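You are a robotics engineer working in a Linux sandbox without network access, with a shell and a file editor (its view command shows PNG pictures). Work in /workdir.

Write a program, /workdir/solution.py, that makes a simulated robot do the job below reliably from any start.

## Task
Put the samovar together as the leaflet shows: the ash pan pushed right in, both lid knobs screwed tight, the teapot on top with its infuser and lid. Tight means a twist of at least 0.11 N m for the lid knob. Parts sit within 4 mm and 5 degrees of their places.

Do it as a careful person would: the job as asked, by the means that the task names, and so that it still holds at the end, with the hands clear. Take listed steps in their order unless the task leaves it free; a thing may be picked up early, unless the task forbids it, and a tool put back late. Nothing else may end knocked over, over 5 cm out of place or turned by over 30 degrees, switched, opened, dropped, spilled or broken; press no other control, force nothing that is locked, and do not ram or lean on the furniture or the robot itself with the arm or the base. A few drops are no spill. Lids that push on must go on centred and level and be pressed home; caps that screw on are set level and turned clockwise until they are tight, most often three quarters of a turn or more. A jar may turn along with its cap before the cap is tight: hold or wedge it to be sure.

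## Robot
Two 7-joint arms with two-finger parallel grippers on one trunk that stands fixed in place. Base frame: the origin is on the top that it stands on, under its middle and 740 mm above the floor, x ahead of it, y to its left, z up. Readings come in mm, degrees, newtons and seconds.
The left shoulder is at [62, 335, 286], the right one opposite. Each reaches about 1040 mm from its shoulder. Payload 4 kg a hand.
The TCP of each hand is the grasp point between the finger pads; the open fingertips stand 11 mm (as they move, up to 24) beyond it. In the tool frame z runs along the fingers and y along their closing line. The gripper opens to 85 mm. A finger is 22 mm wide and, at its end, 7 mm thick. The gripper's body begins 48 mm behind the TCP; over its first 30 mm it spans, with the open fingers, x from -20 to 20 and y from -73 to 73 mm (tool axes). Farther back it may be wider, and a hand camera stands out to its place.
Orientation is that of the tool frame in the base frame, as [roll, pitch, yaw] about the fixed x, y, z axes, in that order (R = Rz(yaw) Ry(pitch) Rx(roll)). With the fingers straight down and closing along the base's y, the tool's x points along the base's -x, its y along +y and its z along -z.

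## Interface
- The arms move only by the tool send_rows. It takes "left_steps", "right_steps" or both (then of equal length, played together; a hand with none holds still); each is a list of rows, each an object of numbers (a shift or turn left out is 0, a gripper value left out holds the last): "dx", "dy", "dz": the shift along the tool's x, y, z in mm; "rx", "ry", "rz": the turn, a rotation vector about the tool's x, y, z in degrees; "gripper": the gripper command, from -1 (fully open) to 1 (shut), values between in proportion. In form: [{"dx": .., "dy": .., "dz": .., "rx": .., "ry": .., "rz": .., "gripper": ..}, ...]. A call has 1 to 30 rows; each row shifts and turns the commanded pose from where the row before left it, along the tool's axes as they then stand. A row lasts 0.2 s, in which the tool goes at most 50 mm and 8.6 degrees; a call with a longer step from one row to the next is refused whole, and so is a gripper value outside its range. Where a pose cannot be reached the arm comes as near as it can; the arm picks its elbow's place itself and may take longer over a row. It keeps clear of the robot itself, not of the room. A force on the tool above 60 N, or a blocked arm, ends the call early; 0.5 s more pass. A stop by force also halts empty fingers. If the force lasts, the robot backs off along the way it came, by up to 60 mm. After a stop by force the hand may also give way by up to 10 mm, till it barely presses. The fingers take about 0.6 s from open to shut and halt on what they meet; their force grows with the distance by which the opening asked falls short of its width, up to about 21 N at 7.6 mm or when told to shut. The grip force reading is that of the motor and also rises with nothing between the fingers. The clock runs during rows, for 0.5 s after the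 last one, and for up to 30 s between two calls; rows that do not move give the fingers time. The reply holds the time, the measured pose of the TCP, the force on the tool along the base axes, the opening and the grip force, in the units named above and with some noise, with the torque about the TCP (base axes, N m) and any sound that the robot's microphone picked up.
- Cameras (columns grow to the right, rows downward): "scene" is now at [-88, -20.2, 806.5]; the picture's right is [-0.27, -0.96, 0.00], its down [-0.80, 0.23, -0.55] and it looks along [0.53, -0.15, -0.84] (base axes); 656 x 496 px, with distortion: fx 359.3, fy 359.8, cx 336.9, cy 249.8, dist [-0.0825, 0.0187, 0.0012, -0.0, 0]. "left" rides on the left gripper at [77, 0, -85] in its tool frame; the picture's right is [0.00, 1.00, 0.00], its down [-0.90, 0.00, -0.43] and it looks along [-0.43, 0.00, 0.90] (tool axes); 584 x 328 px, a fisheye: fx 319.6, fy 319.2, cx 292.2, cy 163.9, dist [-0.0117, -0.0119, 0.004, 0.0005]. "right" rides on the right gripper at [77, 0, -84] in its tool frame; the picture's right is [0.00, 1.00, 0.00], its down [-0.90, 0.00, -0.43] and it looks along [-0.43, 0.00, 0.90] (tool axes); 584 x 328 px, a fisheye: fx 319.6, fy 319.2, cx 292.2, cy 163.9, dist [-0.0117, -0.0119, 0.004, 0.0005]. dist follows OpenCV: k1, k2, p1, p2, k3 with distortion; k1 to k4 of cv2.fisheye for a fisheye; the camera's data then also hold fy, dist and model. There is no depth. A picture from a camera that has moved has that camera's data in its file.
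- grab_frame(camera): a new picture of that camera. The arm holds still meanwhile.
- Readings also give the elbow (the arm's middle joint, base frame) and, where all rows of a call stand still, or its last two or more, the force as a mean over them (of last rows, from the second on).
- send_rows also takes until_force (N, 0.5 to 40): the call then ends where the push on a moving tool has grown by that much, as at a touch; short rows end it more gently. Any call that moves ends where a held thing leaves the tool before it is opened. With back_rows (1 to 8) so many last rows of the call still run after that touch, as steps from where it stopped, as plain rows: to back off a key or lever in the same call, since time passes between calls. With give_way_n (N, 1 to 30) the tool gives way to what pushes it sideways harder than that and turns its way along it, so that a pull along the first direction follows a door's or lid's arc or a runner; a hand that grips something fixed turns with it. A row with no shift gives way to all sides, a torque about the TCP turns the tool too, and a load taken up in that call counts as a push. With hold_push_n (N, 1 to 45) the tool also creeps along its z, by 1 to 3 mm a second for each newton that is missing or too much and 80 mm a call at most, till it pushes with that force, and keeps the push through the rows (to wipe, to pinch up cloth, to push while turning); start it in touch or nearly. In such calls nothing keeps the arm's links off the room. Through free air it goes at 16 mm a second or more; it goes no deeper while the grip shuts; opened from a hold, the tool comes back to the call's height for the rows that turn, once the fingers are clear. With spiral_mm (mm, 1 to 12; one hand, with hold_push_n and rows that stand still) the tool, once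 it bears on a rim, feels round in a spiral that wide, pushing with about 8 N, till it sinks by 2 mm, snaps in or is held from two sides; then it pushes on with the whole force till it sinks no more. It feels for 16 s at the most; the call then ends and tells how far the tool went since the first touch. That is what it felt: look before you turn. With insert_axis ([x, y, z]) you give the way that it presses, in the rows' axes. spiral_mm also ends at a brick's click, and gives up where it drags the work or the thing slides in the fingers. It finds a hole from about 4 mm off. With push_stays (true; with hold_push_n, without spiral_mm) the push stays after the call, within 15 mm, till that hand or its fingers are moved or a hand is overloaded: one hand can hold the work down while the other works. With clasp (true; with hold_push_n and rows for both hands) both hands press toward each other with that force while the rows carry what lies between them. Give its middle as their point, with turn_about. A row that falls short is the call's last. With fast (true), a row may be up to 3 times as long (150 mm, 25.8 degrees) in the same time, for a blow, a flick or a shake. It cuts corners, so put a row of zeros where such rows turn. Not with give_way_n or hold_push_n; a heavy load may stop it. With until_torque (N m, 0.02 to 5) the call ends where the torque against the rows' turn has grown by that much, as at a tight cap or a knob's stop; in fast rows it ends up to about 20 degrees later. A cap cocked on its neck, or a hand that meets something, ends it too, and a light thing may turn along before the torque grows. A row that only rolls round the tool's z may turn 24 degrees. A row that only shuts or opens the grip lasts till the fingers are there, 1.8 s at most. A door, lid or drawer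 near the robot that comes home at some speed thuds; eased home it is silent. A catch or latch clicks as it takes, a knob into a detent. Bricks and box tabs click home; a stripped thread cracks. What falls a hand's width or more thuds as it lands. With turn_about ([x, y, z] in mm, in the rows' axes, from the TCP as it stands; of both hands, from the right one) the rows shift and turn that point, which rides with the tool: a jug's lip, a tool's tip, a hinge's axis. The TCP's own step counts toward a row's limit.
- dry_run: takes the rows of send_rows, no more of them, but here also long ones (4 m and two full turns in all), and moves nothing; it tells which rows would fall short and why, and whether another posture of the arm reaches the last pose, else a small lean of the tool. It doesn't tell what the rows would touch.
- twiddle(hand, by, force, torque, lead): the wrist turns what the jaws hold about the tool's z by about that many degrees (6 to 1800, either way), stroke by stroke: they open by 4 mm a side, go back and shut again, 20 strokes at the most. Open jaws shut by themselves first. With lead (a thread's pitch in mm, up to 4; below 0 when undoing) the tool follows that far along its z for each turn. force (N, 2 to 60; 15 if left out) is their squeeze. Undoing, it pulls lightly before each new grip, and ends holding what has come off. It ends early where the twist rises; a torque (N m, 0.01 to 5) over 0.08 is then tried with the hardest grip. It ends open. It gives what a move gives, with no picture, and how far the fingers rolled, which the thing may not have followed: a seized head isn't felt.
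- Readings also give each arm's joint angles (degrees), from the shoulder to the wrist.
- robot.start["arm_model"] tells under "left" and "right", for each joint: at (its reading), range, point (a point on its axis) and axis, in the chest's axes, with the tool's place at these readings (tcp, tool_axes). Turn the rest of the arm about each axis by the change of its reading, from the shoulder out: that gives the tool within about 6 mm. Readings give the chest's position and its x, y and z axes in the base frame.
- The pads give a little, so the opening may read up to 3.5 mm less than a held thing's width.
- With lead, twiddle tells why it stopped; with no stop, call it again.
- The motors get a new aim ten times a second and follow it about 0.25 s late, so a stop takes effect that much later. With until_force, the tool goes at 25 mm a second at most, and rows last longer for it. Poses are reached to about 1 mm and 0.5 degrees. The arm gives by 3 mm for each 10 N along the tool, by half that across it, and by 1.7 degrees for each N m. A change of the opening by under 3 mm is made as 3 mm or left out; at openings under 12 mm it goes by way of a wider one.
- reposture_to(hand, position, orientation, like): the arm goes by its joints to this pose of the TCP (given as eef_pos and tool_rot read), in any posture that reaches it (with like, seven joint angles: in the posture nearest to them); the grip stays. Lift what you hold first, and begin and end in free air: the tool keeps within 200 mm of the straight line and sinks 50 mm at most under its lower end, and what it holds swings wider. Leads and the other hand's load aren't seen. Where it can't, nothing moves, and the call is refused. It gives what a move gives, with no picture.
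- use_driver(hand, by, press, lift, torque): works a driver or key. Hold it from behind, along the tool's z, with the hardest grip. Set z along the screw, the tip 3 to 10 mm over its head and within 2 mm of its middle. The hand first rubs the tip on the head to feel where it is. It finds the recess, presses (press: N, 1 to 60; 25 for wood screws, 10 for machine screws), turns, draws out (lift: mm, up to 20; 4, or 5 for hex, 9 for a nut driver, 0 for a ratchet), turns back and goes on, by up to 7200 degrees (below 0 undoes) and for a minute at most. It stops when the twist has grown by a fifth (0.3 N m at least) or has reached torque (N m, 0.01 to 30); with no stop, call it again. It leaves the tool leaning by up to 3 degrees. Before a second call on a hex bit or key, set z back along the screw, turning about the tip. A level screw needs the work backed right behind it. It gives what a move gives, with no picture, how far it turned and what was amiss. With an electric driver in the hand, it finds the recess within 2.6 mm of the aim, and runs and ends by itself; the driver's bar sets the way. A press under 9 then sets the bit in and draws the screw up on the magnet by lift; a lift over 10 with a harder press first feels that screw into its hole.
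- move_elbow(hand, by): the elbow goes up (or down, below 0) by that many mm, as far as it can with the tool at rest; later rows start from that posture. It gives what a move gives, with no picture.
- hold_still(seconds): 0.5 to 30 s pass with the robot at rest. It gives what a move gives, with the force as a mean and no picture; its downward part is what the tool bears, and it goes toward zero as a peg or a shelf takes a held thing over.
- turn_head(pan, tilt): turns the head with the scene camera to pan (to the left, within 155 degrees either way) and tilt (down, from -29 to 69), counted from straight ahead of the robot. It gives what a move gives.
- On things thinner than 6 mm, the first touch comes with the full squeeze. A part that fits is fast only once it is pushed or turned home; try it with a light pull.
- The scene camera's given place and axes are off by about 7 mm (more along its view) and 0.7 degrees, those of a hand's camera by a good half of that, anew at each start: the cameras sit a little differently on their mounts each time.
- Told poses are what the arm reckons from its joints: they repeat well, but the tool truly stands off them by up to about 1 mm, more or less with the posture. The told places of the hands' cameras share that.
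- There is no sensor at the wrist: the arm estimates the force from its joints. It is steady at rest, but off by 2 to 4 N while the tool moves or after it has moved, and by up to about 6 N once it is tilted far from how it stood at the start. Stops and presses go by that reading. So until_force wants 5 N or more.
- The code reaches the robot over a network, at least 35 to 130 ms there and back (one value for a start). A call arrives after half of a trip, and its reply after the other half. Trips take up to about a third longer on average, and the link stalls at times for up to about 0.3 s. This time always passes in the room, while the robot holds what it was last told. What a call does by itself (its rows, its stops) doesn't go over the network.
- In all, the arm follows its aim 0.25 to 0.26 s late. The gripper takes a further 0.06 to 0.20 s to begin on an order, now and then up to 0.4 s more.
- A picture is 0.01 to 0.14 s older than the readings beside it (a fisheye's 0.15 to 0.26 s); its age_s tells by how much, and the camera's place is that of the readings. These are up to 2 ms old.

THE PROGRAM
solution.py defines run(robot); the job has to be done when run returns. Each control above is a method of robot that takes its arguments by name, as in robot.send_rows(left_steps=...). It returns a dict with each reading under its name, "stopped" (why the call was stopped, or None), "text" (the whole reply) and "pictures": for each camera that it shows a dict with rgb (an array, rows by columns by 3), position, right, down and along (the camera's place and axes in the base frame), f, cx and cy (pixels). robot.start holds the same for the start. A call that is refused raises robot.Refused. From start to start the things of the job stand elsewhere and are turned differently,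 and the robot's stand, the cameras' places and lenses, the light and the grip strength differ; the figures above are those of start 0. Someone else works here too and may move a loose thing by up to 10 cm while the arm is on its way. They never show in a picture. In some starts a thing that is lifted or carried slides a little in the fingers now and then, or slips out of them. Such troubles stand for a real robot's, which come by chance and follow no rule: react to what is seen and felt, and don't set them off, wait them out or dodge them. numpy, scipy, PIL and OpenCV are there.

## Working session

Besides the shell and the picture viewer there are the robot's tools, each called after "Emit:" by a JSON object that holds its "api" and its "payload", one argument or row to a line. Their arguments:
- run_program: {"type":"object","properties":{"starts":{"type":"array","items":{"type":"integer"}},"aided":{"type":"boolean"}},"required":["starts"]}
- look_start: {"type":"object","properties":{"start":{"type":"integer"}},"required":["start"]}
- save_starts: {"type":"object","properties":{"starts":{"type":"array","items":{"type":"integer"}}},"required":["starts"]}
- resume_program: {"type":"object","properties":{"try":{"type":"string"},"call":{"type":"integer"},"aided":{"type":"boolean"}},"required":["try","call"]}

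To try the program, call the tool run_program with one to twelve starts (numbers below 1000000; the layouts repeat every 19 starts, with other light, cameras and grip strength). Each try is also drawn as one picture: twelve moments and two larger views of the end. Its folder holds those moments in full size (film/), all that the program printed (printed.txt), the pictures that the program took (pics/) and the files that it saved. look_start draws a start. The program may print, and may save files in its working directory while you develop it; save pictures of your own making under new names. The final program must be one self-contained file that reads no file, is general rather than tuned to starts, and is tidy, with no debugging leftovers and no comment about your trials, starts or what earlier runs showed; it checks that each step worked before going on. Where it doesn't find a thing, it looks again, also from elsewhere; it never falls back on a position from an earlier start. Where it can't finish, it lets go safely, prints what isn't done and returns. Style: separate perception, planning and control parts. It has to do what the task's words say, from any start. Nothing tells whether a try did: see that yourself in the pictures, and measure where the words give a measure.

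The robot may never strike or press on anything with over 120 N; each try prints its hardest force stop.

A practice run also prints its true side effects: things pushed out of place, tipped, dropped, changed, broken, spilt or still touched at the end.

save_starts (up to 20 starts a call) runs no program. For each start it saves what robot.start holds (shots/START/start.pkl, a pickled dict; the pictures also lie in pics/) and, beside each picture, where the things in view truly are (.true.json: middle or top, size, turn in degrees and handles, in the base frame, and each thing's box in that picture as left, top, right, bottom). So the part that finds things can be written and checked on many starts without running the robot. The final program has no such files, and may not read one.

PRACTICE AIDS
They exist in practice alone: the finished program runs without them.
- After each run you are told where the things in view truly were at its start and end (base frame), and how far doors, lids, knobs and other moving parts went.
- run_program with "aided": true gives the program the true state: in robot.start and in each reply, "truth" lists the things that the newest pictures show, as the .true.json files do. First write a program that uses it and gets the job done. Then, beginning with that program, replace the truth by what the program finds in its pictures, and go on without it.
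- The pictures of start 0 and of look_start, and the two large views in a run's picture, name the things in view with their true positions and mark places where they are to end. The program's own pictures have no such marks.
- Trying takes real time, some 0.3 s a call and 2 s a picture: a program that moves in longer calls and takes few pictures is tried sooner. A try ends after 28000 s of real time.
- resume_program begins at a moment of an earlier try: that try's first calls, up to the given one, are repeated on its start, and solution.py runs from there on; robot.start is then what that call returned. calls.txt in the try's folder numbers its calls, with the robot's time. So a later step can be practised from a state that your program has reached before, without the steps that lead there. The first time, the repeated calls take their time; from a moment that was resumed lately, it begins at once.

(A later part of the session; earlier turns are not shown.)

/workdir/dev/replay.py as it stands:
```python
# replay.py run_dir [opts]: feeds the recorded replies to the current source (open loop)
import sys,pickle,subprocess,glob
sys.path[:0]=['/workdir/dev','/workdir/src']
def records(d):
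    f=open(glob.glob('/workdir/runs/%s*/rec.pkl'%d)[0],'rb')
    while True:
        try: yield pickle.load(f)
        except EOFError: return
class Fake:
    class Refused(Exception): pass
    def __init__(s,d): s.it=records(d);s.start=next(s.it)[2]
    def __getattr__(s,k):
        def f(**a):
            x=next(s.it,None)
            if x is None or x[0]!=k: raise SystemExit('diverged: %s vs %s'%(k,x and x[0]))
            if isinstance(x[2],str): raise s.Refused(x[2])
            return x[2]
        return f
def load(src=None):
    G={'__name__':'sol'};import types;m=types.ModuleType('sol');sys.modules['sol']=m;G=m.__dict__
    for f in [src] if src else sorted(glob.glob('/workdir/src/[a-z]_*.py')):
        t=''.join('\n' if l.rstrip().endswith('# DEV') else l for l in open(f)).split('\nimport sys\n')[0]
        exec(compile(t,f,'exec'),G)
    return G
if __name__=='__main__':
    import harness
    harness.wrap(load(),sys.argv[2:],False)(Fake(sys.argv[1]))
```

```bash
cd /workdir && cat src/f_vision.py
```

```text
from e_camera import *  # DEV


class Faces:
    """Samples of one thing's surface that a picture should show, and the share of the thing that they are."""

    def __init__(self, picture, things, name):
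        shape, T = SHAPES[kind_of(name)], things[name]
        corners = picture.project(apply(T, shape.skin))
        low, high = corners.min(0) - 2, corners.max(0) + 2
        self.step = max(1.0, np.sqrt(np.prod(high - low) / 1000))
        pixels = np.mgrid[low[0]:high[0]:self.step, low[1]:high[1]:self.step].reshape(2, -1).T
        rays = picture.rays(pixels)
        depth, material, _ = shape.cast(apply(inverse(T), picture.eye), rays @ T[:3, :3])
        hit = np.flatnonzero(np.isfinite(depth))
        others = {each: pose for each, pose in things.items() if each != name}
        seen = hit[(cast_all(others, picture.eye, rays[hit])[0] > depth[hit] - 2) & picture.shows_at(pixels[hit], depth[hit])]
        self.points, self.pixels = picture.eye + rays[seen] * depth[seen, None], pixels[seen]
        self.material, self.share = material[seen], len(seen) / max(len(hit), 1)
        self.area = len(seen) * self.step ** 2


class Edges:
    """Samples of one thing's edges that a picture should show."""

    def __init__(self, picture, things, name, spacing=None):
        shape, T, eye = SHAPES[kind_of(name)], things[name], picture.eye
        size = picture.pixel_size(apply(T, shape.centre))
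        points, tangents = shape.edges(apply(inverse(T), eye), size * (spacing or np.clip(shape.radius / size / 20, 1.5, 4)))
        points, tangents = apply(T, points), tangents @ T[:3, :3].T
        sides = np.cross(unit(points - eye), tangents)
        keep = picture.shows(points) & (np.linalg.norm(sides, axis=1) > 0.3)
        points, tangents, sides = points[keep], tangents[keep], unit(sides[keep])
        rays = unit(np.vstack([unit(points - eye) + way * sides for way in (-3e-4, 3e-4)]))
        depth, material, normal, _ = (np.array(np.split(each, 2)) for each in cast_all(things, eye, rays))
        depth = depth - np.linalg.norm(points - eye, axis=1)
        sharp = (np.abs(depth[0] - depth[1]) > 3) | (material[0] != material[1])
        keep = (depth.max(0) > -1.5) & (np.abs(depth.min(0)) < 5) & (sharp | (np.sum(normal[0] * normal[1], 1) < 0.7))
        self.materials, self.worth = material[:, keep], np.where(sharp, CONTRAST[material[0], material[1]], 0.15)[keep]
        self.lay(picture, points[keep], tangents[keep])

    def lay(self, picture, points, tangents):
        """Finds where the samples lie in the picture and how they run there."""
        self.picture, self.points, self.pixels = picture, points, picture.project(points)
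        sides = unit(np.cross(points - picture.eye, tangents))
        self.along = unit(picture.project(points + 0.01 * tangents) - self.pixels)
        across = (picture.project(points + 0.01 * sides) - self.pixels) / 0.01
        across -= self.along * np.sum(across * self.along, 1, keepdims=True)
        self.across, self.slopes = unit(across), sides * np.linalg.norm(across, axis=1, keepdims=True)
        self.direction = np.round(np.arctan2(across[:, 1], across[:, 0]) * 6 / np.pi).astype(int) % 6

    def matches(self, reach):
        """Where steps in colour lie across each sample, in pixels, and how much each looks like that edge."""
        picture, s = self.picture, np.arange(-reach - 1.5, reach + 1.51, 0.5)
        line = self.pixels[:, None] + self.across[:, None] * s[:, None]
        lines = np.array([sample(picture.light, line + k * self.along[:, None]) for k in (-1, 0, 1)])
        light = lines.mean(0)
        step = np.linalg.norm(light[:, 2:] - light[:, :-2], axis=2)
        slant = np.linalg.norm(lines[2] - lines[0], axis=2)[:, 3:-3] / 2
        before, peak, after = step[:, 1:-3], step[:, 2:-2], step[:, 3:-1]
        strength = (peak - slant) / (light[:, 3:-3].mean(2) + 0.005) ** 0.55
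        shown = picture.shows_at(line[:, 3:-3], np.linalg.norm(self.points - picture.eye, axis=1)[:, None])
        strength *= (peak >= before) & (peak > after) & shown
        tint = sample(picture.tints, line)
        colours = suits(tint[:, :-6], self.materials[0, :, None]) + suits(tint[:, 6:], self.materials[1, :, None])
        offsets = s[3:-3] + np.clip(0.25 * (before - after) / np.minimum(before - 2 * peak + after, -1e-9), -0.3, 0.3)
        return offsets, np.clip((strength - 0.03) / 0.2, 0, 2) ** 0.7 * (0.3 + 0.35 * colours)

    def rates(self, pivot):
        """How many pixels the samples move for each shift and turn of the pivot's frame."""
        turning = np.radians(np.cross(self.points - pivot[:3, 3], self.slopes))
        return np.hstack([self.slopes @ pivot[:3, :3], turning @ pivot[:3, :3]])


class PadEdges(Edges):
    """Samples of the edges of the finger pads, as the hand's own camera sees them."""

    def __init__(self, picture):
        lines = PAD_LINES + (0, picture.opening / 2, finger_tip(picture.opening))
        lines = apply(picture.tool, np.vstack([lines, lines * (1, -1, 1)]))
        points, tangents = along_lines(lines, 1.0)
        self.materials, self.worth = np.full((2, len(points)), ANY), np.ones(len(points))
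        self.lay(picture.unmasked(), points, tangents)


@dataclass
class Group:
    """Things that move as one, and how far they may be off in shifts and turns of the pivot's frame."""
    names: list
    pivot: np.ndarray
    freedom: tuple
    focus: float = np.inf  # edges farther than this from the pivot count little


def screw(x):
    return pose(x[:3], Rotation.from_rotvec(x[3:], degrees=True).as_matrix())


def adjust(pictures, things, groups, reaches=(5, 2.5), mount=np.zeros(6)):
    """Moves the first group, and the others within it, till their edges lie on those in the pictures.

    Given a freedom, the camera's mount moves too.
    """
    spread, start, whole = np.concatenate([*(group.freedom for group in groups), mount]) + 1e-4, things, groups[0]
    x, mounted = np.zeros(len(spread)), [picture.T for picture in pictures]
    for reach in reaches:
        rows = []
        for picture, name in itertools.product(pictures, whole.names):
            edges = Edges(picture, things, name)
            J = np.hstack([*(edges.rates(group.pivot) * (name in group.names) for group in groups), -edges.rates(picture.T)])
            found, strength = edges.matches(reach)
            near = np.exp(-np.sum((edges.points - whole.pivot[:3, 3]) ** 2, 1) / whole.focus ** 2)
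            rows.append((J, found + (J @ x)[:, None], strength, edges.worth * (0.05 + near)))
        for picture in (picture for picture in pictures if mount.any() and picture.tool is not None):
            edges = PadEdges(picture)
            J = np.hstack([np.zeros((len(edges.points), len(x) - 6)), -edges.rates(picture.T)])
            found, strength = edges.matches(min(reach, 3))
            found, strength = (np.pad(each, ((0, 0), (0, rows[0][1].shape[1] - strength.shape[1]))) for each in
                               np.broadcast_arrays(found, strength))
            rows.append((J, found + (J @ x)[:, None], strength, edges.worth))
        J, offsets, strengths, worth = map(np.concatenate, zip(*rows))
        for width in np.geomspace(reach * 0.7, 0.6, 10):
            odds = strengths * np.exp(-0.5 * ((offsets - (J @ x)[:, None]) / width) ** 2)
            odds *= (worth / (odds.sum(1) + 0.15))[:, None]
            x = np.linalg.solve(J.T @ (J * odds.sum(1)[:, None]) + np.diag(spread ** -2.0), J.T @ np.sum(odds * offsets, 1))
        things = dict(start)
        for group, motion in reversed(list(zip(groups, x.reshape(-1, 6)))):
            things.update({name: group.pivot @ screw(motion) @ inverse(group.pivot) @ things[name] for name in group.names})
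        for picture, T in zip(pictures, mounted):
            picture.T = T @ screw(x[-6:])
    return things


@dataclass
class Verdict:
    """How much of a thing is in view, and how well its edges and colours agree with the picture."""
    share: float
    edges: float
    colours: float
    area: float = 1e-3  # in pixels

    @property
    def quality(self):
        return self.edges * self.colours

    @property
    def tinged(self):
        """The verdict on a part that lies on the samovar, and so mirrors its copper."""
        return replace(self, colours=self.colours ** 0.3)

    @property
    def refuted(self):
        """Colours count for little where little shows, as that lies in the shade or the glow of what hides the rest."""
        return self.edges * self.colours ** min(1, self.share / 0.6) < 0.35

    @property
    def found(self):
        return self.share > 0.35 and self.quality > 0.5 + 0.15 * (1 - self.share)


def pan_is_flipped(picture, things):
    """Whether a picture shows the pan's plain bottom where its shaded hollow should be, or the other way round."""
    T, eye = things["pan"], picture.eye
    facing = unit(eye - apply(T, (0, 30, 10))) @ T[:3, 2]
    grid = np.mgrid[-17:18, 12:52, 1:2].reshape(3, -1).T
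    points = apply(T, grid * (1, 1, 20.8 if facing > 0 else 0.3))
    seen = picture.shows(points) & (cast_all(things, eye, unit(points - eye))[0] > np.linalg.norm(points - eye, axis=1) - 2)
    if seen.mean() < 0.5 or abs(facing) < 0.3 or picture.pixel_size(T[:3, 3]) > 0.8:
        return False
    shade = np.log(sample(cv2.GaussianBlur(picture.rgb.mean(2), (0, 0), 1), picture.project(points[seen])) + 0.02)
    unevenness = np.std(shade - grid[seen] @ np.linalg.lstsq(grid[seen], shade, rcond=None)[0])
    return unevenness < 0.08 if facing > 0 else unevenness > 0.17


def judge(picture, things, name):
    faces, edges = Faces(picture, things, name), Edges(picture, things, name)
    if len(faces.points) < 10 or len(edges.points) < 10:
        return Verdict(0.0, 0.0, 0.0)
    offsets, strengths = edges.matches(2.0)
    support = np.minimum(2 * strengths, 1) * np.exp(-0.5 * (offsets / 1.2) ** 2)
    colours = suits(sample(picture.tints, faces.pixels), faces.material)
    if name == "pan" and pan_is_flipped(picture, things):
        colours = 0.6 * colours
    return Verdict(faces.share, np.average(support.max(1), weights=edges.worth), colours.mean(), faces.area)


def judge_together(picture, things, names):
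    verdicts = np.array([astuple(judge(picture, things, name)) for name in names])
    alone = {name: things[name] for name in names}
    whole = sum(Faces(picture.unmasked(), alone, name).area for name in names)
    area = verdicts[:, 3]
    return Verdict(area.sum() / (whole + 1), *np.average(verdicts[:, 1:3], 0, area), area.sum())


def best_fit(pictures, things, name, trials, enough=1.0):
    """Fits a thing from several starts, each with a handicap, a pose and a group; returns the best merit and its pose."""
    best = -1.0, None
    for handicap, T, group in trials:
        if best[0] < enough - handicap:
            fitted = adjust(pictures, {**things, name: T}, [group], (7, 3, 2))
            verdicts = [judge(picture, fitted, name) for picture in pictures]
            merit = np.average([each.quality for each in verdicts], weights=[each.share + 1e-3 for each in verdicts]) - handicap
            best = max(best, (merit, fitted[name]), key=first)
    return best


def edge_maps(picture):
    """For each of six directions and each pixel, what speaks for an edge."""
    smooth = cv2.GaussianBlur(picture.rgb, (0, 0), 0.7)
    dx, dy = (cv2.Sobel(smooth, -1, *way, scale=1 / 8) / (smooth.mean(2, keepdims=True) + 0.2) for way in ((1, 0), (0, 1)))
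    steps = [np.abs(dx * np.cos(a) + dy * np.sin(a)).max(2) for a in np.arange(6, dtype=np.float32) * np.pi / 6]
    return np.array([cv2.GaussianBlur(np.clip(18 * (step - across) - 0.2, 0, 1.3), (0, 0), 0.8) - 0.25
                     for step, across in zip(steps, steps[3:] + steps[:3])])


def shift_to_pads(pictures):
    """The shift of a hand's camera, in its own frame, with which the pads are where its pictures show them."""
    picture, edges = pictures[0], PadEdges(pictures[0])
    maps = np.sum([edge_maps(each) for each in pictures], 0)
    shifts = np.mgrid[-10:10.1:0.8, -10:10.1:0.8, -15:15.1:1.5].reshape(3, -1).T
    pixels = picture.project(edges.points - (shifts @ picture.T[:3, :3].T)[:, None])
    scores = sum(sample(maps[i], pixels[:, edges.direction == i]).sum(1) for i in range(6))
    return pose(shifts[scores.argmax()])


SEEDS = dict(boiler=2, lid=2, infuser=8, knob=5, handle=5)


class Evidence:
    """For each pixel, what speaks for each material and for edges of six directions, beyond the things known."""

    def __init__(self, picture, world):
        self.picture = picture
        self.likely = np.array([likelihood(picture.tints, material) for material in range(ANY)])
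        self.known = np.logaddexp(self.likely[TABLE], -2.5)
        T, half = world.table
        top = apply(T, np.mgrid[-1:1:40j, -1:1:40j, 0:1].reshape(3, -1).T * [*(half - 8), 0])
        self.clear = picture.open & picture.silhouette([top])
        self.steps, self.stack = edge_maps(picture), None
        for name, T in in_sight(world.things):
            self.explain(name, T)

    def explain(self, name, T):
        covered = self.picture.outline_of(SHAPES[kind_of(name)], T, 1)
        if name == "block":
            self.known[covered] = np.logaddexp(self.likely[WOOD][covered], -2.5)
            self.steps[:, covered] *= 0.5
        else:
            self.clear &= ~covered
        self.stack = None

    def set_against(self, things):
        """Takes these things as the backdrop before which a part may show."""
        picture, (rows, columns) = self.picture, np.indices(self.clear.shape).reshape(2, -1)
        depth, material, _, owner = cast_all(things, picture.eye, picture.rays(np.c_[columns, rows].astype(float)))
        depth, material, owner = (each.reshape(self.clear.shape) for each in (depth, np.minimum(material, HOLLOW), owner))
        self.known = np.logaddexp(np.take_along_axis(self.likely, material[None], 0)[0], -2.5)
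        self.steps[:, ndimage.morphological_gradient(depth + 100 * material, 5) > 15] = 0
        self.clear, self.stack = self.clear | picture.open & (owner != ""), None

    def at(self, channels, pixels):
        if self.stack is None:
            self.stack = np.concatenate([np.clip((self.likely - self.known) / 2, -1, 1), self.steps]) * self.clear
            self.stack[[STEEL, CREAM]] = 0
            self.stack[:, [0, -1]] = self.stack[:, :, [0, -1]] = 0
        height, width = self.clear.shape
        columns, rows = (np.clip(pixels[..., i] + 0.5, 0, end - 1).astype(np.int32) for i, end in enumerate((width, height)))
        return self.stack.ravel()[(channels * height + rows) * width + columns]

    def samples(self, things):
        """Points on the faces and edges of these things, what should show there, and how much that counts."""
        picture, samples = self.picture.unmasked(), []
        for name in things:
            faces = Faces(picture, things, name)
            edges, plain = Edges(picture, things, name, 1.5 * faces.step), faces.material < ANY
            samples += [(faces.points[plain], faces.material[plain], np.full(plain.sum(), faces.step ** 2)),
                        (edges.points, ANY + edges.direction, 5 * edges.worth * faces.step)]
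        return map(np.concatenate, zip(*samples))

    def outskirts(self, samovar):
        """The score of what stands out from the boiler's round body."""
        points, channels, weights = self.samples(samovar)
        beyond = np.linalg.norm((points - samovar["boiler"][:3, 3])[:, :2], axis=1) > 76
        return self.at(channels, self.picture.project(points)) @ (weights * beyond)

    def slide_group(self, things, step, count):
        """The best of the shifts of these things that lie on a level grid, after its score."""
        picture, (points, channels, weights) = self.picture, self.samples(things)
        offsets = step * np.mgrid[-count:count + 1, -count:count + 1].reshape(2, -1).T
        pixels = picture.project(points)
        rates = np.array([(picture.project(points + axis) - pixels).ravel() for axis in (X, Y)])
        scores = self.at(channels, pixels + (offsets @ rates).reshape(len(offsets), -1, 2)) @ weights
        return scores.max(), np.append(offsets[scores.argmax()], 0)

    def slide(self, kind, T, step, count):
        """The best of the poses that lie on a level grid about T, after its score."""
        score, offset = self.slide_group({kind: T}, step, count)
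        return score, moved(T, offset)

    def best_near(self, kind, rest, spot):
        """The best pose of a part that rests in that way near a spot on its floor, after its score."""
        shape, size, upright = SHAPES[kind], self.picture.pixel_size(spot), rest[0] % 180 == rest[1] % 180 == 0
        period = 360 if not upright else 0 if REPEATS[kind] == ROUND else 360 / REPEATS[kind]
        span = 0.6 * shape.radius + 6
        step, bulky = max(1.3 * size, span / 10), upright and kind in ("boiler", "lid", "teapot")
        rounds = [(np.arange(0, period, 60 if bulky else 20), step, int(span / step) + 1), ([-7, 0, 7], step / 2.5, 4)]
        rounds += [(np.arange(0, period, 10), step / 6, 1)] * bulky + [([-3, 0, 3], step / 6, 3)]
        score, T = 0.0, resting(kind, rest, spot[0], spot[1], 0, spot[2])
        for yaws, step, count in rounds:
            about = pose(T[:3, 3] if bulky else apply(T, shape.centre))
            tries = [self.slide(kind, about @ turn(Z, yaw) @ inverse(about) @ T, step, count) for yaw in (yaws if period else [0])]
            score, T = max(tries, key=first)
            if score < 0:
                break
        return score, T

    def grounded(self, kind, T, floor):
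        """The pose moved along the line of sight till the part touches that floor."""
        ray = apply(T, SHAPES[kind].centre) - self.picture.eye
        return moved(T, ray * (floor - apply(T, SHAPES[kind].hull)[:, 2].min()) / ray[2])

    def tip_to_fit(self, kind, T, floor):
        """Tips a part this way and that for as long as its score grows; returns the score and the pose."""
        best, centre, size = (-np.inf, T), pose(SHAPES[kind].centre), self.picture.pixel_size(T[:3, 3])
        for angle in (12, 12, 8, 8, 5, 3):
            tipped = [best[1] @ centre @ turn(axis, sense * angle) @ inverse(centre) for axis in (X, Y, Z) for sense in (1, -1)]
            best = max([best] + [self.slide(kind, self.grounded(kind, each, floor), size, 4) for each in tipped], key=first)
        return best

    def seeds(self, kind, world):
        """Spots on the table or the block where the part's colours gather."""
        shape, (T, half), cell = SHAPES[kind], world.table, 4.0
        grid = apply(T, np.mgrid[-half[0]:half[0]:cell, -half[1]:half[1]:cell, 0:1].transpose(1, 2, 3, 0)[:, :, 0])
        grid[..., 2] = world.floor(grid)
        pixels = self.picture.project(grid + shape.centre[2] * Z)
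        signs = np.maximum(0, np.max([self.at(material, pixels) for material in SIGNS[kind]], 0))
        busy = np.maximum(0, np.max([self.at(ANY + direction, pixels) for direction in range(6)], 0))
        signs, busy = (ndimage.gaussian_filter(each, shape.radius / cell / 3.5) for each in (signs, busy))
        signs *= np.minimum(1, 12 * busy)
        peaks = (signs == ndimage.maximum_filter(signs, int(1.5 * shape.radius / cell) | 1)) & (signs > 0.05)
        return grid[peaks][np.argsort(-signs[peaks])]


def best_facing(evidences, world, boiler):
    """The boiler's pose, turned so that its tap and its plinth are where the pictures show them."""
    def score(T):
        return sum(each.outskirts(world.samovar(T)) * each.picture.pixel_size(T[:3, 3]) for each in evidences)

    return max((boiler @ turn(Z, yaw) for yaw in range(0, 360, 4)), key=score)


def turned_to_studs(pictures, lid):
    """The lid's pose, turned so that its studs are where the pictures show brass with edges on the smooth copper."""
    poses, scores = [lid @ turn(Z, yaw) for yaw in sorted(range(-90, 90, 2), key=abs)], 0.0
    marks = [(x + r * np.cos(a), r * np.sin(a), z) for x in (-STUD, STUD) for r, z in ((4.5, 14), (4.5, 20), (1, 26))
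             for a in np.radians(range(0, 360, 45))]
    points = np.array([apply(T, marks) for T in poses])
    for picture in pictures:
        busy = cv2.GaussianBlur(edge_maps(picture).max(0) + 0.25, (0, 0), 2 / picture.pixel_size(lid[:3, 3]))
        brass = np.clip((likelihood(picture.tints, BRASS) - likelihood(picture.tints, COPPER)) / 2 + 0.3, 0, 1)
        scores += (sample(np.float32(busy * brass), picture.project(points)) * picture.shows(points)).mean(1)
    return poses[scores.argmax()]


def level_group(world, name, slack=8.0, yaw=10.0):
    """A thing on its own, free to shift and turn on its floor."""
    return Group([name], pose(world.middle(name)), (slack, slack, 0, 0, 0, yaw))


def resting_poses(evidence, world, name, spot, rests):
    """Yields the poses that fit best for a thing that rests near a spot in one of these ways."""
    kind, picture = kind_of(name), evidence.picture
    for rest, floor in itertools.product(rests, world.floors_about(spot, 20)):
        score, T = evidence.best_near(kind, rest, picture.on_level(picture.project(spot), floor))
        about = pose(apply(T, SHAPES[kind].centre * Z))
        for flip in FLIPS.get(kind, [0]) if score > 0 else []:
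            there = world.changed(**{name: about @ turn(Z, flip) @ inverse(about) @ T})
            fitted = adjust([picture], there.things, [level_group(there, name)], (4, 2))[name]
            yield turned_to_studs([picture], fitted) if kind == "lid" else fitted


def leaning_poses(evidence, world, name, spot):
    """Yields the poses that fit best for a part that lies anyhow near a spot."""
    kind = kind_of(name)
    rough = sorted((evidence.best_near(kind, rest, spot) for rest in RESTS[kind] + all_rests(kind)), key=first)[-6:]
    for _, T in sorted((evidence.tip_to_fit(kind, T, spot[2]) for score, T in rough if score > 0), key=first)[-3:]:
        there = world.changed(**{name: T})
        yield adjust([evidence.picture], there.things, [Group([name], pose(there.middle(name)), (3, 3, 0.5, 4, 4, 4))], (5, 3, 2))[name]


def poses_on_samovar(picture, world, kind):
    """Yields the rough poses that fit best for a part that lies on the boiler or in it."""
    evidence, others = Evidence(picture, world), world.samovar()
    evidence.set_against(others)
    for rest, floor in itertools.product(RESTS[kind], [BOILER_TOP] + [MOAT[2]] * ("lid" not in (kind, *others))):
        spots = [apply(others["boiler"] @ turn(Z, angle), (46, 0, floor)) for angle in range(0, 360, 30)]
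        for _, T in sorted((evidence.best_near(kind, rest, spot) for spot in spots), key=first)[-2:]:
            for each in T, evidence.tip_to_fit(kind, T, floor)[1]:
                if world.room(apply(each, SHAPES[kind].skin), 0.0) > -14:
                    yield each


def discover(picture, world, names, fallen=()):
    """Looks all over the table for these things, and returns the poses of those that it finds."""
    evidence, found, world = Evidence(picture, world), {}, world.changed()

    def appraise(name, poses, handicap=0.0):
        for T in poses:
            verdict = judge(picture, {**world.things, name: T}, name)
            verdict.edges -= handicap
            if verdict.found and world.has_place(name, T):
                yield verdict.quality, T

    def candidates(name):
        kind, offers = kind_of(name), []
        spots = evidence.seeds(kind, world)[:SEEDS.get(kind, 3)]
        for spot in spots:
            offers += appraise(name, resting_poses(evidence, world, name, spot, RESTS[kind][:None if kind in (*fallen, "knob") else 1]))
        for spot in spots[:2] if kind in fallen and kind in GRIPS and picture.camera != "scene" else ():
            if all(quality < 0.72 for quality, _ in offers):
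                offers += appraise(name, leaning_poses(evidence, world, name, spot), 0.08)
        return [(evidence.slide(kind, T, 0.0, 0)[0] * quality ** 2, name, T) for quality, T in offers]

    for batch in (["boiler"], ["lid", "block", "teapot"], ["ring", "potlid", "pan", "insert"], ["infuser", "knob", "handle"]):
        for _ in range(2):
            wanted = {kind_of(name): name for name in reversed(names) if kind_of(name) in batch and name not in found}
            offers = sorted((offer for name in wanted.values() for offer in candidates(name)), key=first, reverse=True)
            for _, name, T in offers:
                if name not in found and world.has_place(name, T):
                    found[name] = world.things[name] = T
                    evidence.explain(name, T)
            if not offers:
                break
    return found


def find_leaflet(pictures, world):
    """Where the leaflet's rows of drawings match best: how many of the twelve do, and its pose."""
    panels = np.array([(x, y, 0) for y in (220, 131, 40) for x in (-147, -49, 49, 147)])
    hues = np.array([1, 1, 1, 1, 1, 1, 1, 1, -1, -1, 1, 1])
    marks = apply(LEAFLET_FACE, panels[:, None] + [(-8, -8, 0), (8, -8, 0), (0, 8, 0), (-44, 0, 0), (44, 0, 0)])
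    layers = []
    for picture in pictures:
        shown = picture.open & ~np.any([picture.outline_of(SHAPES[kind_of(name)], T, 2) for name, T in in_sight(world.things)
                                        if name != "leaflet"], 0)
        layers.append(np.dstack([picture.tints[..., 0], suits(picture.tints, CREAM), shown]).astype(np.float32))

    def match(spots, R):
        scores = []
        for picture, layer in zip(pictures, layers):
            red, paper, shown = np.moveaxis(sample(layer, picture.project(spots[:, None, None] + marks @ R.T)), -1, 0)
            ink = np.clip(hues * (red[..., :3].mean(-1) - red[..., 3:].mean(-1)) / (0.09 + 0.04 * hues), 0, 1)
            facing = (picture.eye - spots - R @ LEAFLET_FACE[:3, 3]) @ R @ LEAFLET_FACE[:3, 2] > 30
            scores.append((1.5 * ink * paper[..., 3:].min(-1) - 0.5) * shown.min(-1) * facing[:, None])
        total = np.sum(scores, (0, 2))
        return total.max(), np.max(scores, 0)[total.argmax()].sum(), pose(spots[total.argmax()], R)

    T, half = world.table
    back = np.mgrid[100 - half[0]:half[0] - 100:16, 0:half[1] - 60:16, 0:1].reshape(3, -1).T
    best = max((match(apply(T, back * side), T[:3, :3] @ rotation(Z, 90 - 90 * side + yaw))
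                for side in (1, -1) for yaw in range(-42, 43, 6)), key=first)[2]
    near = np.mgrid[-20:21:4, -20:21:4, 0:1].reshape(3, -1).T + best[:3, 3]
    return max((match(near, best[:3, :3] @ rotation(Z, yaw)) for yaw in range(-6, 7)), key=first)[1:]
```

```bash
cd /workdir && cat dev/rp.py dev/track.py dev/vt.py; W=170 dev/log 045_start1067 346 400
```

```text
# helpers to rebuild pictures of a recorded run: R=Run('019'); w=R.watcher(n); p=R.pic(n,w)
import sys;sys.path[:0]=['/workdir/dev','/workdir/src']
from vt import *
from i_job import *
from replay import records
import glob,re
from harness import NAMES as TN
class Run:
    def __init__(s,d):
        s.d=glob.glob('/workdir/runs/%s*'%d)[0];s.L=list(records(d));s.rig=Rig(type('R',(),{'start':s.L[0][2]}))
    def state(s,n):
        k=max(k for k in (int(re.findall(r'state(\d+)',f)[0]) for f in glob.glob(s.d+'/state*.pkl')) if k<=n)
        return pickle.load(open(s.d+'/state%d.pkl'%k,'rb'))
    def watcher(s,n):
        d=s.state(n)[0];w=Watcher();w.__dict__.update(d,world=World(**d['world']));return w
    def at(s,n):
        s.rig.reading=[r for k,a,r in s.L[:n+1] if not isinstance(r,str) and 'left_eef_pos' in r][-1];return s.rig
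    def pic(s,n,w):
        k,a,r=s.L[n];return w.picture(a['camera'],r['pictures'][a['camera']],s.at(n).bodies())
    def truth(s,n,name): return [t for t in s.L[n][2]['truth'] if TN.get(t['name'])==name]
    def frames(s,cam=None): return [i for i,(k,a,r) in enumerate(s.L) if k=='grab_frame' and cam in(None,a['camera'])]
    def cases(s,kind=None):
        f=open(s.d+'/cases.pkl','rb')
        while True:
            try: k,ns,a,d=pickle.load(f)
            except EOFError: return
            if kind in(None,k): yield k,ns,a,d
    def case(s,c):
        k,ns,a,d=copy.deepcopy(c);w=Watcher();w.__dict__.update({x:y for x,y in d.items() if y is not None},world=World(**d['world']))
        return w,[s.pic(n,w) for n in ns],a
def vec(T): return np.r_[T[:3,3],rotvec(T[:3,:3])]
def raw(R,n,sc=1): k,a,r=R.L[n];return cv2.resize(r['pictures'][a['camera']]['rgb'][...,::-1].copy(),None,fx=sc,fy=sc)
# track.py RUN hand name a b
from rp import *
R=Run(sys.argv[1]);h=sys.argv[2]
for n in range(int(sys.argv[4]),int(sys.argv[5])+1):
    k,ar,r=R.L[n]
    if isinstance(r,str) or k=='grab_frame': print(n,k);continue
    T=R.at(n).tool(h)
    print(n,k[:6],'t%.1f'%r['time_s'],T[:3,3].round(),'z',T[:3,2],'y',T[:3,1],'op',r[h+'_opening'],r[h+'_grasp_force'],r[h+'_contact_force'],[(t['centre'],t['tilt']) for t in R.truth(n,sys.argv[3])])
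# vision test helpers
from tw import *
from f_vision import *
import warnings;warnings.simplefilter('ignore')
np.set_printoptions(suppress=True,linewidth=200,precision=2)
tabs=pickle.load(open('/workdir/dev/tables.pkl','rb'))
def start(s): return pickle.load(open(f'/workdir/shots/{s}/start.pkl','rb'))
def masked(cam,data,A,q,op,tool=None,mount=np.eye(4)):
    p=Picture(cam,data,mount)
    for h in HANDS:
        b=A[h].balls(q[h],op[h])
        if h==cam:
            p.hide_balls(b[:14]);p.range[p.outline_of(fingers_shape(op[h]),tool if tool is not None else A[h].tool_pose(q[h]),5)]=0
        else: p.hide_balls(b)
    return p
def start_pic(s,cam):
    st=start(s);A=arms_of(st)
    return masked(cam,st['pictures'][cam],A,{h:np.array(st[h+'_joint angles']) for h in HANDS},{h:85. for h in HANDS})
def overlay(p,things,names=None,sc=2,col=(0,255,0)):
    im=cv2.resize((255*p.rgb[...,::-1]**.8).astype(np.uint8),None,fx=sc,fy=sc,interpolation=cv2.INTER_CUBIC)
    im[cv2.resize(p.open.astype(np.uint8),None,fx=sc,fy=sc,interpolation=0)==0,0]=120
    for n in names or things:
        if n in('mast','wall','head'): continue
        e=Edges(p,things,n)
        for u,w in zip((e.pixels+.5)*sc-.5,e.worth): cv2.circle(im,(int(u[0]*16),int(u[1]*16)),10,col if w>.2 else (255,0,255),-1,cv2.LINE_AA,4)
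    return im
def crop(p,things,n,S=300,txt=''):
    sh=SHAPES[kind_of(n)];T=things[n];e=Edges(p,things,n)
    P=p.project(apply(T,sh.hull));c=(P.max(0)+P.min(0))/2;h=(P.max(0)-P.min(0)).max()*.6+4;sc=S/2/h
    M=np.array([[sc,0,S/2-sc*c[0]],[0,sc,S/2-sc*c[1]]])
    im=cv2.warpAffine((255*p.rgb[...,::-1]**.7).astype(np.uint8),M,(S,S),flags=cv2.INTER_CUBIC)
    for u,w in zip(e.pixels@M[:,:2].T+M[:,2],e.worth): cv2.circle(im,(int(u[0]*16),int(u[1]*16)),13,(0,255,0) if w>.2 else (255,0,255),-1,cv2.LINE_AA,4)
    for i,t in enumerate(txt.split('\n')): cv2.putText(im,t,(3,13+14*i),0,.45,(0,0,0),3);cv2.putText(im,t,(3,13+14*i),0,.45,(0,255,255),1)
    return im
def sheet(ims,cols,out='/tmp/m.png'):
    H=max(i.shape[0] for i in ims);W=max(i.shape[1] for i in ims)
    ims=[cv2.copyMakeBorder(i,0,H-i.shape[0],0,W-i.shape[1],0) for i in ims];ims=ims+[ims[0]*0]*(-len(ims)%cols)
    cv2.imwrite(out,np.vstack([np.hstack(ims[i:i+cols]) for i in range(0,len(ims),cols)]))
[346 t738] send left at [593.2 420.5 152.3] err [0.2 -0.4 0.3] F [0. 0.3 0.3] op 0.0 stopped in row 3 (left hand): the held thing left the tool; the comman 
[346 t738] Trouble: stopped in row 3 (left hand): the held thing left the tool; the commanded pose is now the measured one
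[347 t739] STATE teapot
[348 t739] review scene changed ['teapot 97'] missing []
[348 t739] TAKE teapot right seat lean 60 w 51.6 cost 86 [80. 58. 12. 71. 50. 30. 90.] [73. 12. 0. 124. 111. 30. -132.]
[356 t763] review right changed [] missing ['teapot']
[356 t763] Trouble: the teapot has gone
[356 t763] STATE teapot
[357 t763] review scene changed [] missing ['teapot']
[357 t763] LOOK AT [640. 465. 12.]
[362 t782] review left changed ['teapot 7'] missing []
[362 t782] TAKE teapot right seat lean -60 w 51.6 cost 111 [77. 60. 0. 77. 88. 39. -121.] [86. 25. 0. 103. 73. 62. 59.]
[371 t820] send right at [449.3 359.7 53.1] err [0.2 -0.6 -0.3] F [0.6 0. 0.6] op 65.7 
[372 t820] measure teapot [505.9 386.8 39.] 1.00/0.62/0.98 1.00/0.67/0.98 <teapot [-0.1 -2.2 -0.] yaw -0.3 tilt 113.3/113>
[374 t823] send right at [468.9 369.2 35.6] err [-0.4 -0.1 0.1] F [2.3 0.1 2.9] op 65.7 
[382 t840] in fingers teapot [0. 0. 0. 0. -0. 0.] 0.97/0.05/0.37 op 50.5 <teapot [-34.4 -4. -18.1] yaw 15.6 tilt 0.1/74>
[382 t840] samovar moved [-0.61 0.76 0.9] 0.00/0.00/0.00 <boiler [0.3 -2.1 -0.] yaw 0.7 tilt 0.0/0> <lid est-true [0.3 -0. 0.1] yaw -0.9 tilt 0.0/0>
[383 t842] send right at [351.2 139.4 296.3] err [0.1 -0.1 -0.4] F [-0.6 -1.3 -1.] op 50.5 
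[384 t842] in fingers teapot [0. 0. 0. 0. -0. 0.] 0.97/0.04/0.33 op 50.5 <teapot [-33.8 -5.2 -17.7] yaw 15.7 tilt 0.1/74>
[384 t842] samovar moved [-0.54 -0.78 -1.47] 0.00/0.00/0.00 <boiler [0.2 -1.5 -0.] yaw -0.8 tilt 0.0/0> <lid est-true [-0.6 -0.1 0.1] yaw -0.9 tilt 0.0/0>
[385 t844] send right at [349.9 140.3 294.] err [-0.2 0.6 0.3] F [1.4 -0.6 -0.1] op 50.5 
[386 t846] send right at [349.8 139.8 278.9] err [-0.3 0.1 -0.1] F [1.2 -0.1 -0.1] op 50.5 
[387 t846] in fingers teapot [0. 0. 0. 0. -0. 0.] 0.97/0.04/0.25 op 50.5 <teapot [-34.3 -3.2 -18.2] yaw 15.1 tilt 0.1/74>
[388 t849] Trouble: the teapot does not find its seat
[390 t852] send right at [350.9 138.3 359.7] err [-0.4 -0.5 -0.6] F [-1. -0.4 -0.7] op 50.5 
[391 t854] repo right at [483.9 -44.9 366.7] err [-31.5 194.4 -6.2] F [-0.3 0.2 1.2] op 0.0 thud stopped (right hand): the held thing left the tool; the commanded pose (a
[391 t854] Trouble: stopped (right hand): the held thing left the tool; the commanded pose is now the measured one
[392 t856] repo right at [507.5 -305.4 381.5] err [0.4 -0.5 0.4] F [1.2 0. 1.8] op 0.0 thud, thud (array([19., 17., -1., 78., 26., 87., 83.]), array([19., 17., -1., 78., 
[394 t859] sight samovar scene True 0.74/0.90/0.89 <boiler [1.7 0. -0.] yaw -0.2 tilt 0.0/0>
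[394 t859] LOOK AT [365.6 143.74 216.]
[397 t870] sight samovar left True 0.80/0.75/0.84 <boiler [0.7 -3.5 -0.] yaw 0.1 tilt 0.0/0>
[397 t870] STATE ring
[397 t870] LOOK AT [365.76 142. 194.09]
```

```bash
cd /workdir && dev/py dev/track.py 045_start1067 right teapot 374 392 2>&1 | cut -c1-220
```

```text
374 send_r t822.6 [469. 369.  36.] z [ 0.72  0.34 -0.6 ] y [ 0.45 -0.89  0.03] op 65.7 0.0 [2.3, 0.1, 2.9] [([506.0, 389.0, 39.0], 113)]
375 send_r t824.3 [469. 369.  36.] z [ 0.72  0.34 -0.6 ] y [ 0.45 -0.89  0.03] op 52.1 29.6 [2.6, 0.7, 2.8] [([509.0, 389.0, 39.0], 113)]
376 send_r t825.5 [468. 369.  51.] z [ 0.72  0.34 -0.6 ] y [ 0.45 -0.89  0.03] op 52.1 29.3 [0.9, -0.6, -0.2] [([511.0, 390.0, 41.0], 89)]
377 send_r t826.8 [469. 369. 105.] z [ 0.72  0.34 -0.6 ] y [ 0.45 -0.89  0.03] op 51.5 28.7 [1.5, -2.0, -2.4] [([487.0, 374.0, 62.0], 7)]
378 repost t830.8 [427. 317. 215.] z [ 0.78  0.28 -0.56] y [ 0.62 -0.27  0.73] op 51.5 28.9 [1.3, 0.4, -0.1] [([461.0, 306.0, 184.0], 51)]
379 repost t834.5 [386. 239. 306.] z [ 0.82  0.22 -0.52] y [0.3  0.61 0.73] op 50.5 24.9 [1.8, 1.4, 0.8] [([432.0, 244.0, 283.0], 67)]
380 repost t838.1 [351. 139. 375.] z [ 0.85  0.14 -0.5 ] y [-0.17  0.99 -0.  ] op 50.5 25.4 [1.3, 0.5, -1.2] [([398.0, 146.0, 354.0], 74)]
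381 repost t839.6 [352. 139. 315.] z [ 0.85  0.14 -0.5 ] y [-0.17  0.99 -0.  ] op 50.5 25.3 [0.2, 0.8, -0.6] [([399.0, 146.0, 294.0], 74)]
382 grab_frame
383 send_r t842.0 [351. 139. 296.] z [ 0.85  0.16 -0.5 ] y [-0.19  0.98  0.  ] op 50.5 24.9 [-0.6, -1.3, -1.0] [([398.0, 147.0, 275.0], 74)]
384 grab_frame
385 send_r t844.0 [350. 140. 294.] z [ 0.85  0.14 -0.5 ] y [-0.16  0.99  0.  ] op 50.5 24.8 [1.4, -0.6, -0.1] [([397.0, 147.0, 273.0], 74)]
386 send_r t846.5 [350. 140. 279.] z [ 0.85  0.14 -0.5 ] y [-0.16  0.99  0.  ] op 50.5 25.4 [1.2, -0.1, -0.1] [([397.0, 146.0, 258.0], 74)]
387 grab_frame
388 send_r t848.6 [350. 140. 294.] z [ 0.85  0.14 -0.5 ] y [-0.16  0.99  0.  ] op 50.5 25.0 [-0.1, 0.9, 0.1] [([397.0, 146.0, 273.0], 74)]
389 send_r t849.4 [351. 138. 315.] z [ 0.86  0.15 -0.5 ] y [-0.17  0.99  0.  ] op 50.5 25.2 [-0.9, 1.0, -0.3] [([398.0, 146.0, 294.0], 74)]
390 send_r t851.8 [351. 138. 360.] z [ 0.85  0.14 -0.5 ] y [-0.17  0.99  0.  ] op 50.5 24.9 [-1.0, -0.4, -0.7] [([398.0, 146.0, 339.0], 74)]
391 repost t853.9 [484. -45. 367.] z [ 0.67 -0.31 -0.67] y [0.44 0.9  0.02] op 0.0 15.2 [-0.3, 0.2, 1.2] [([624.0, -119.0, -29.0], 89)]
392 repost t856.4 [ 508. -305.  382.] z [ 0.13 -0.41 -0.9 ] y [0.96 0.26 0.02] op 0.0 15.5 [1.2, 0.0, 1.8] [([803.0, -28.0, -701.0], 8)]
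```

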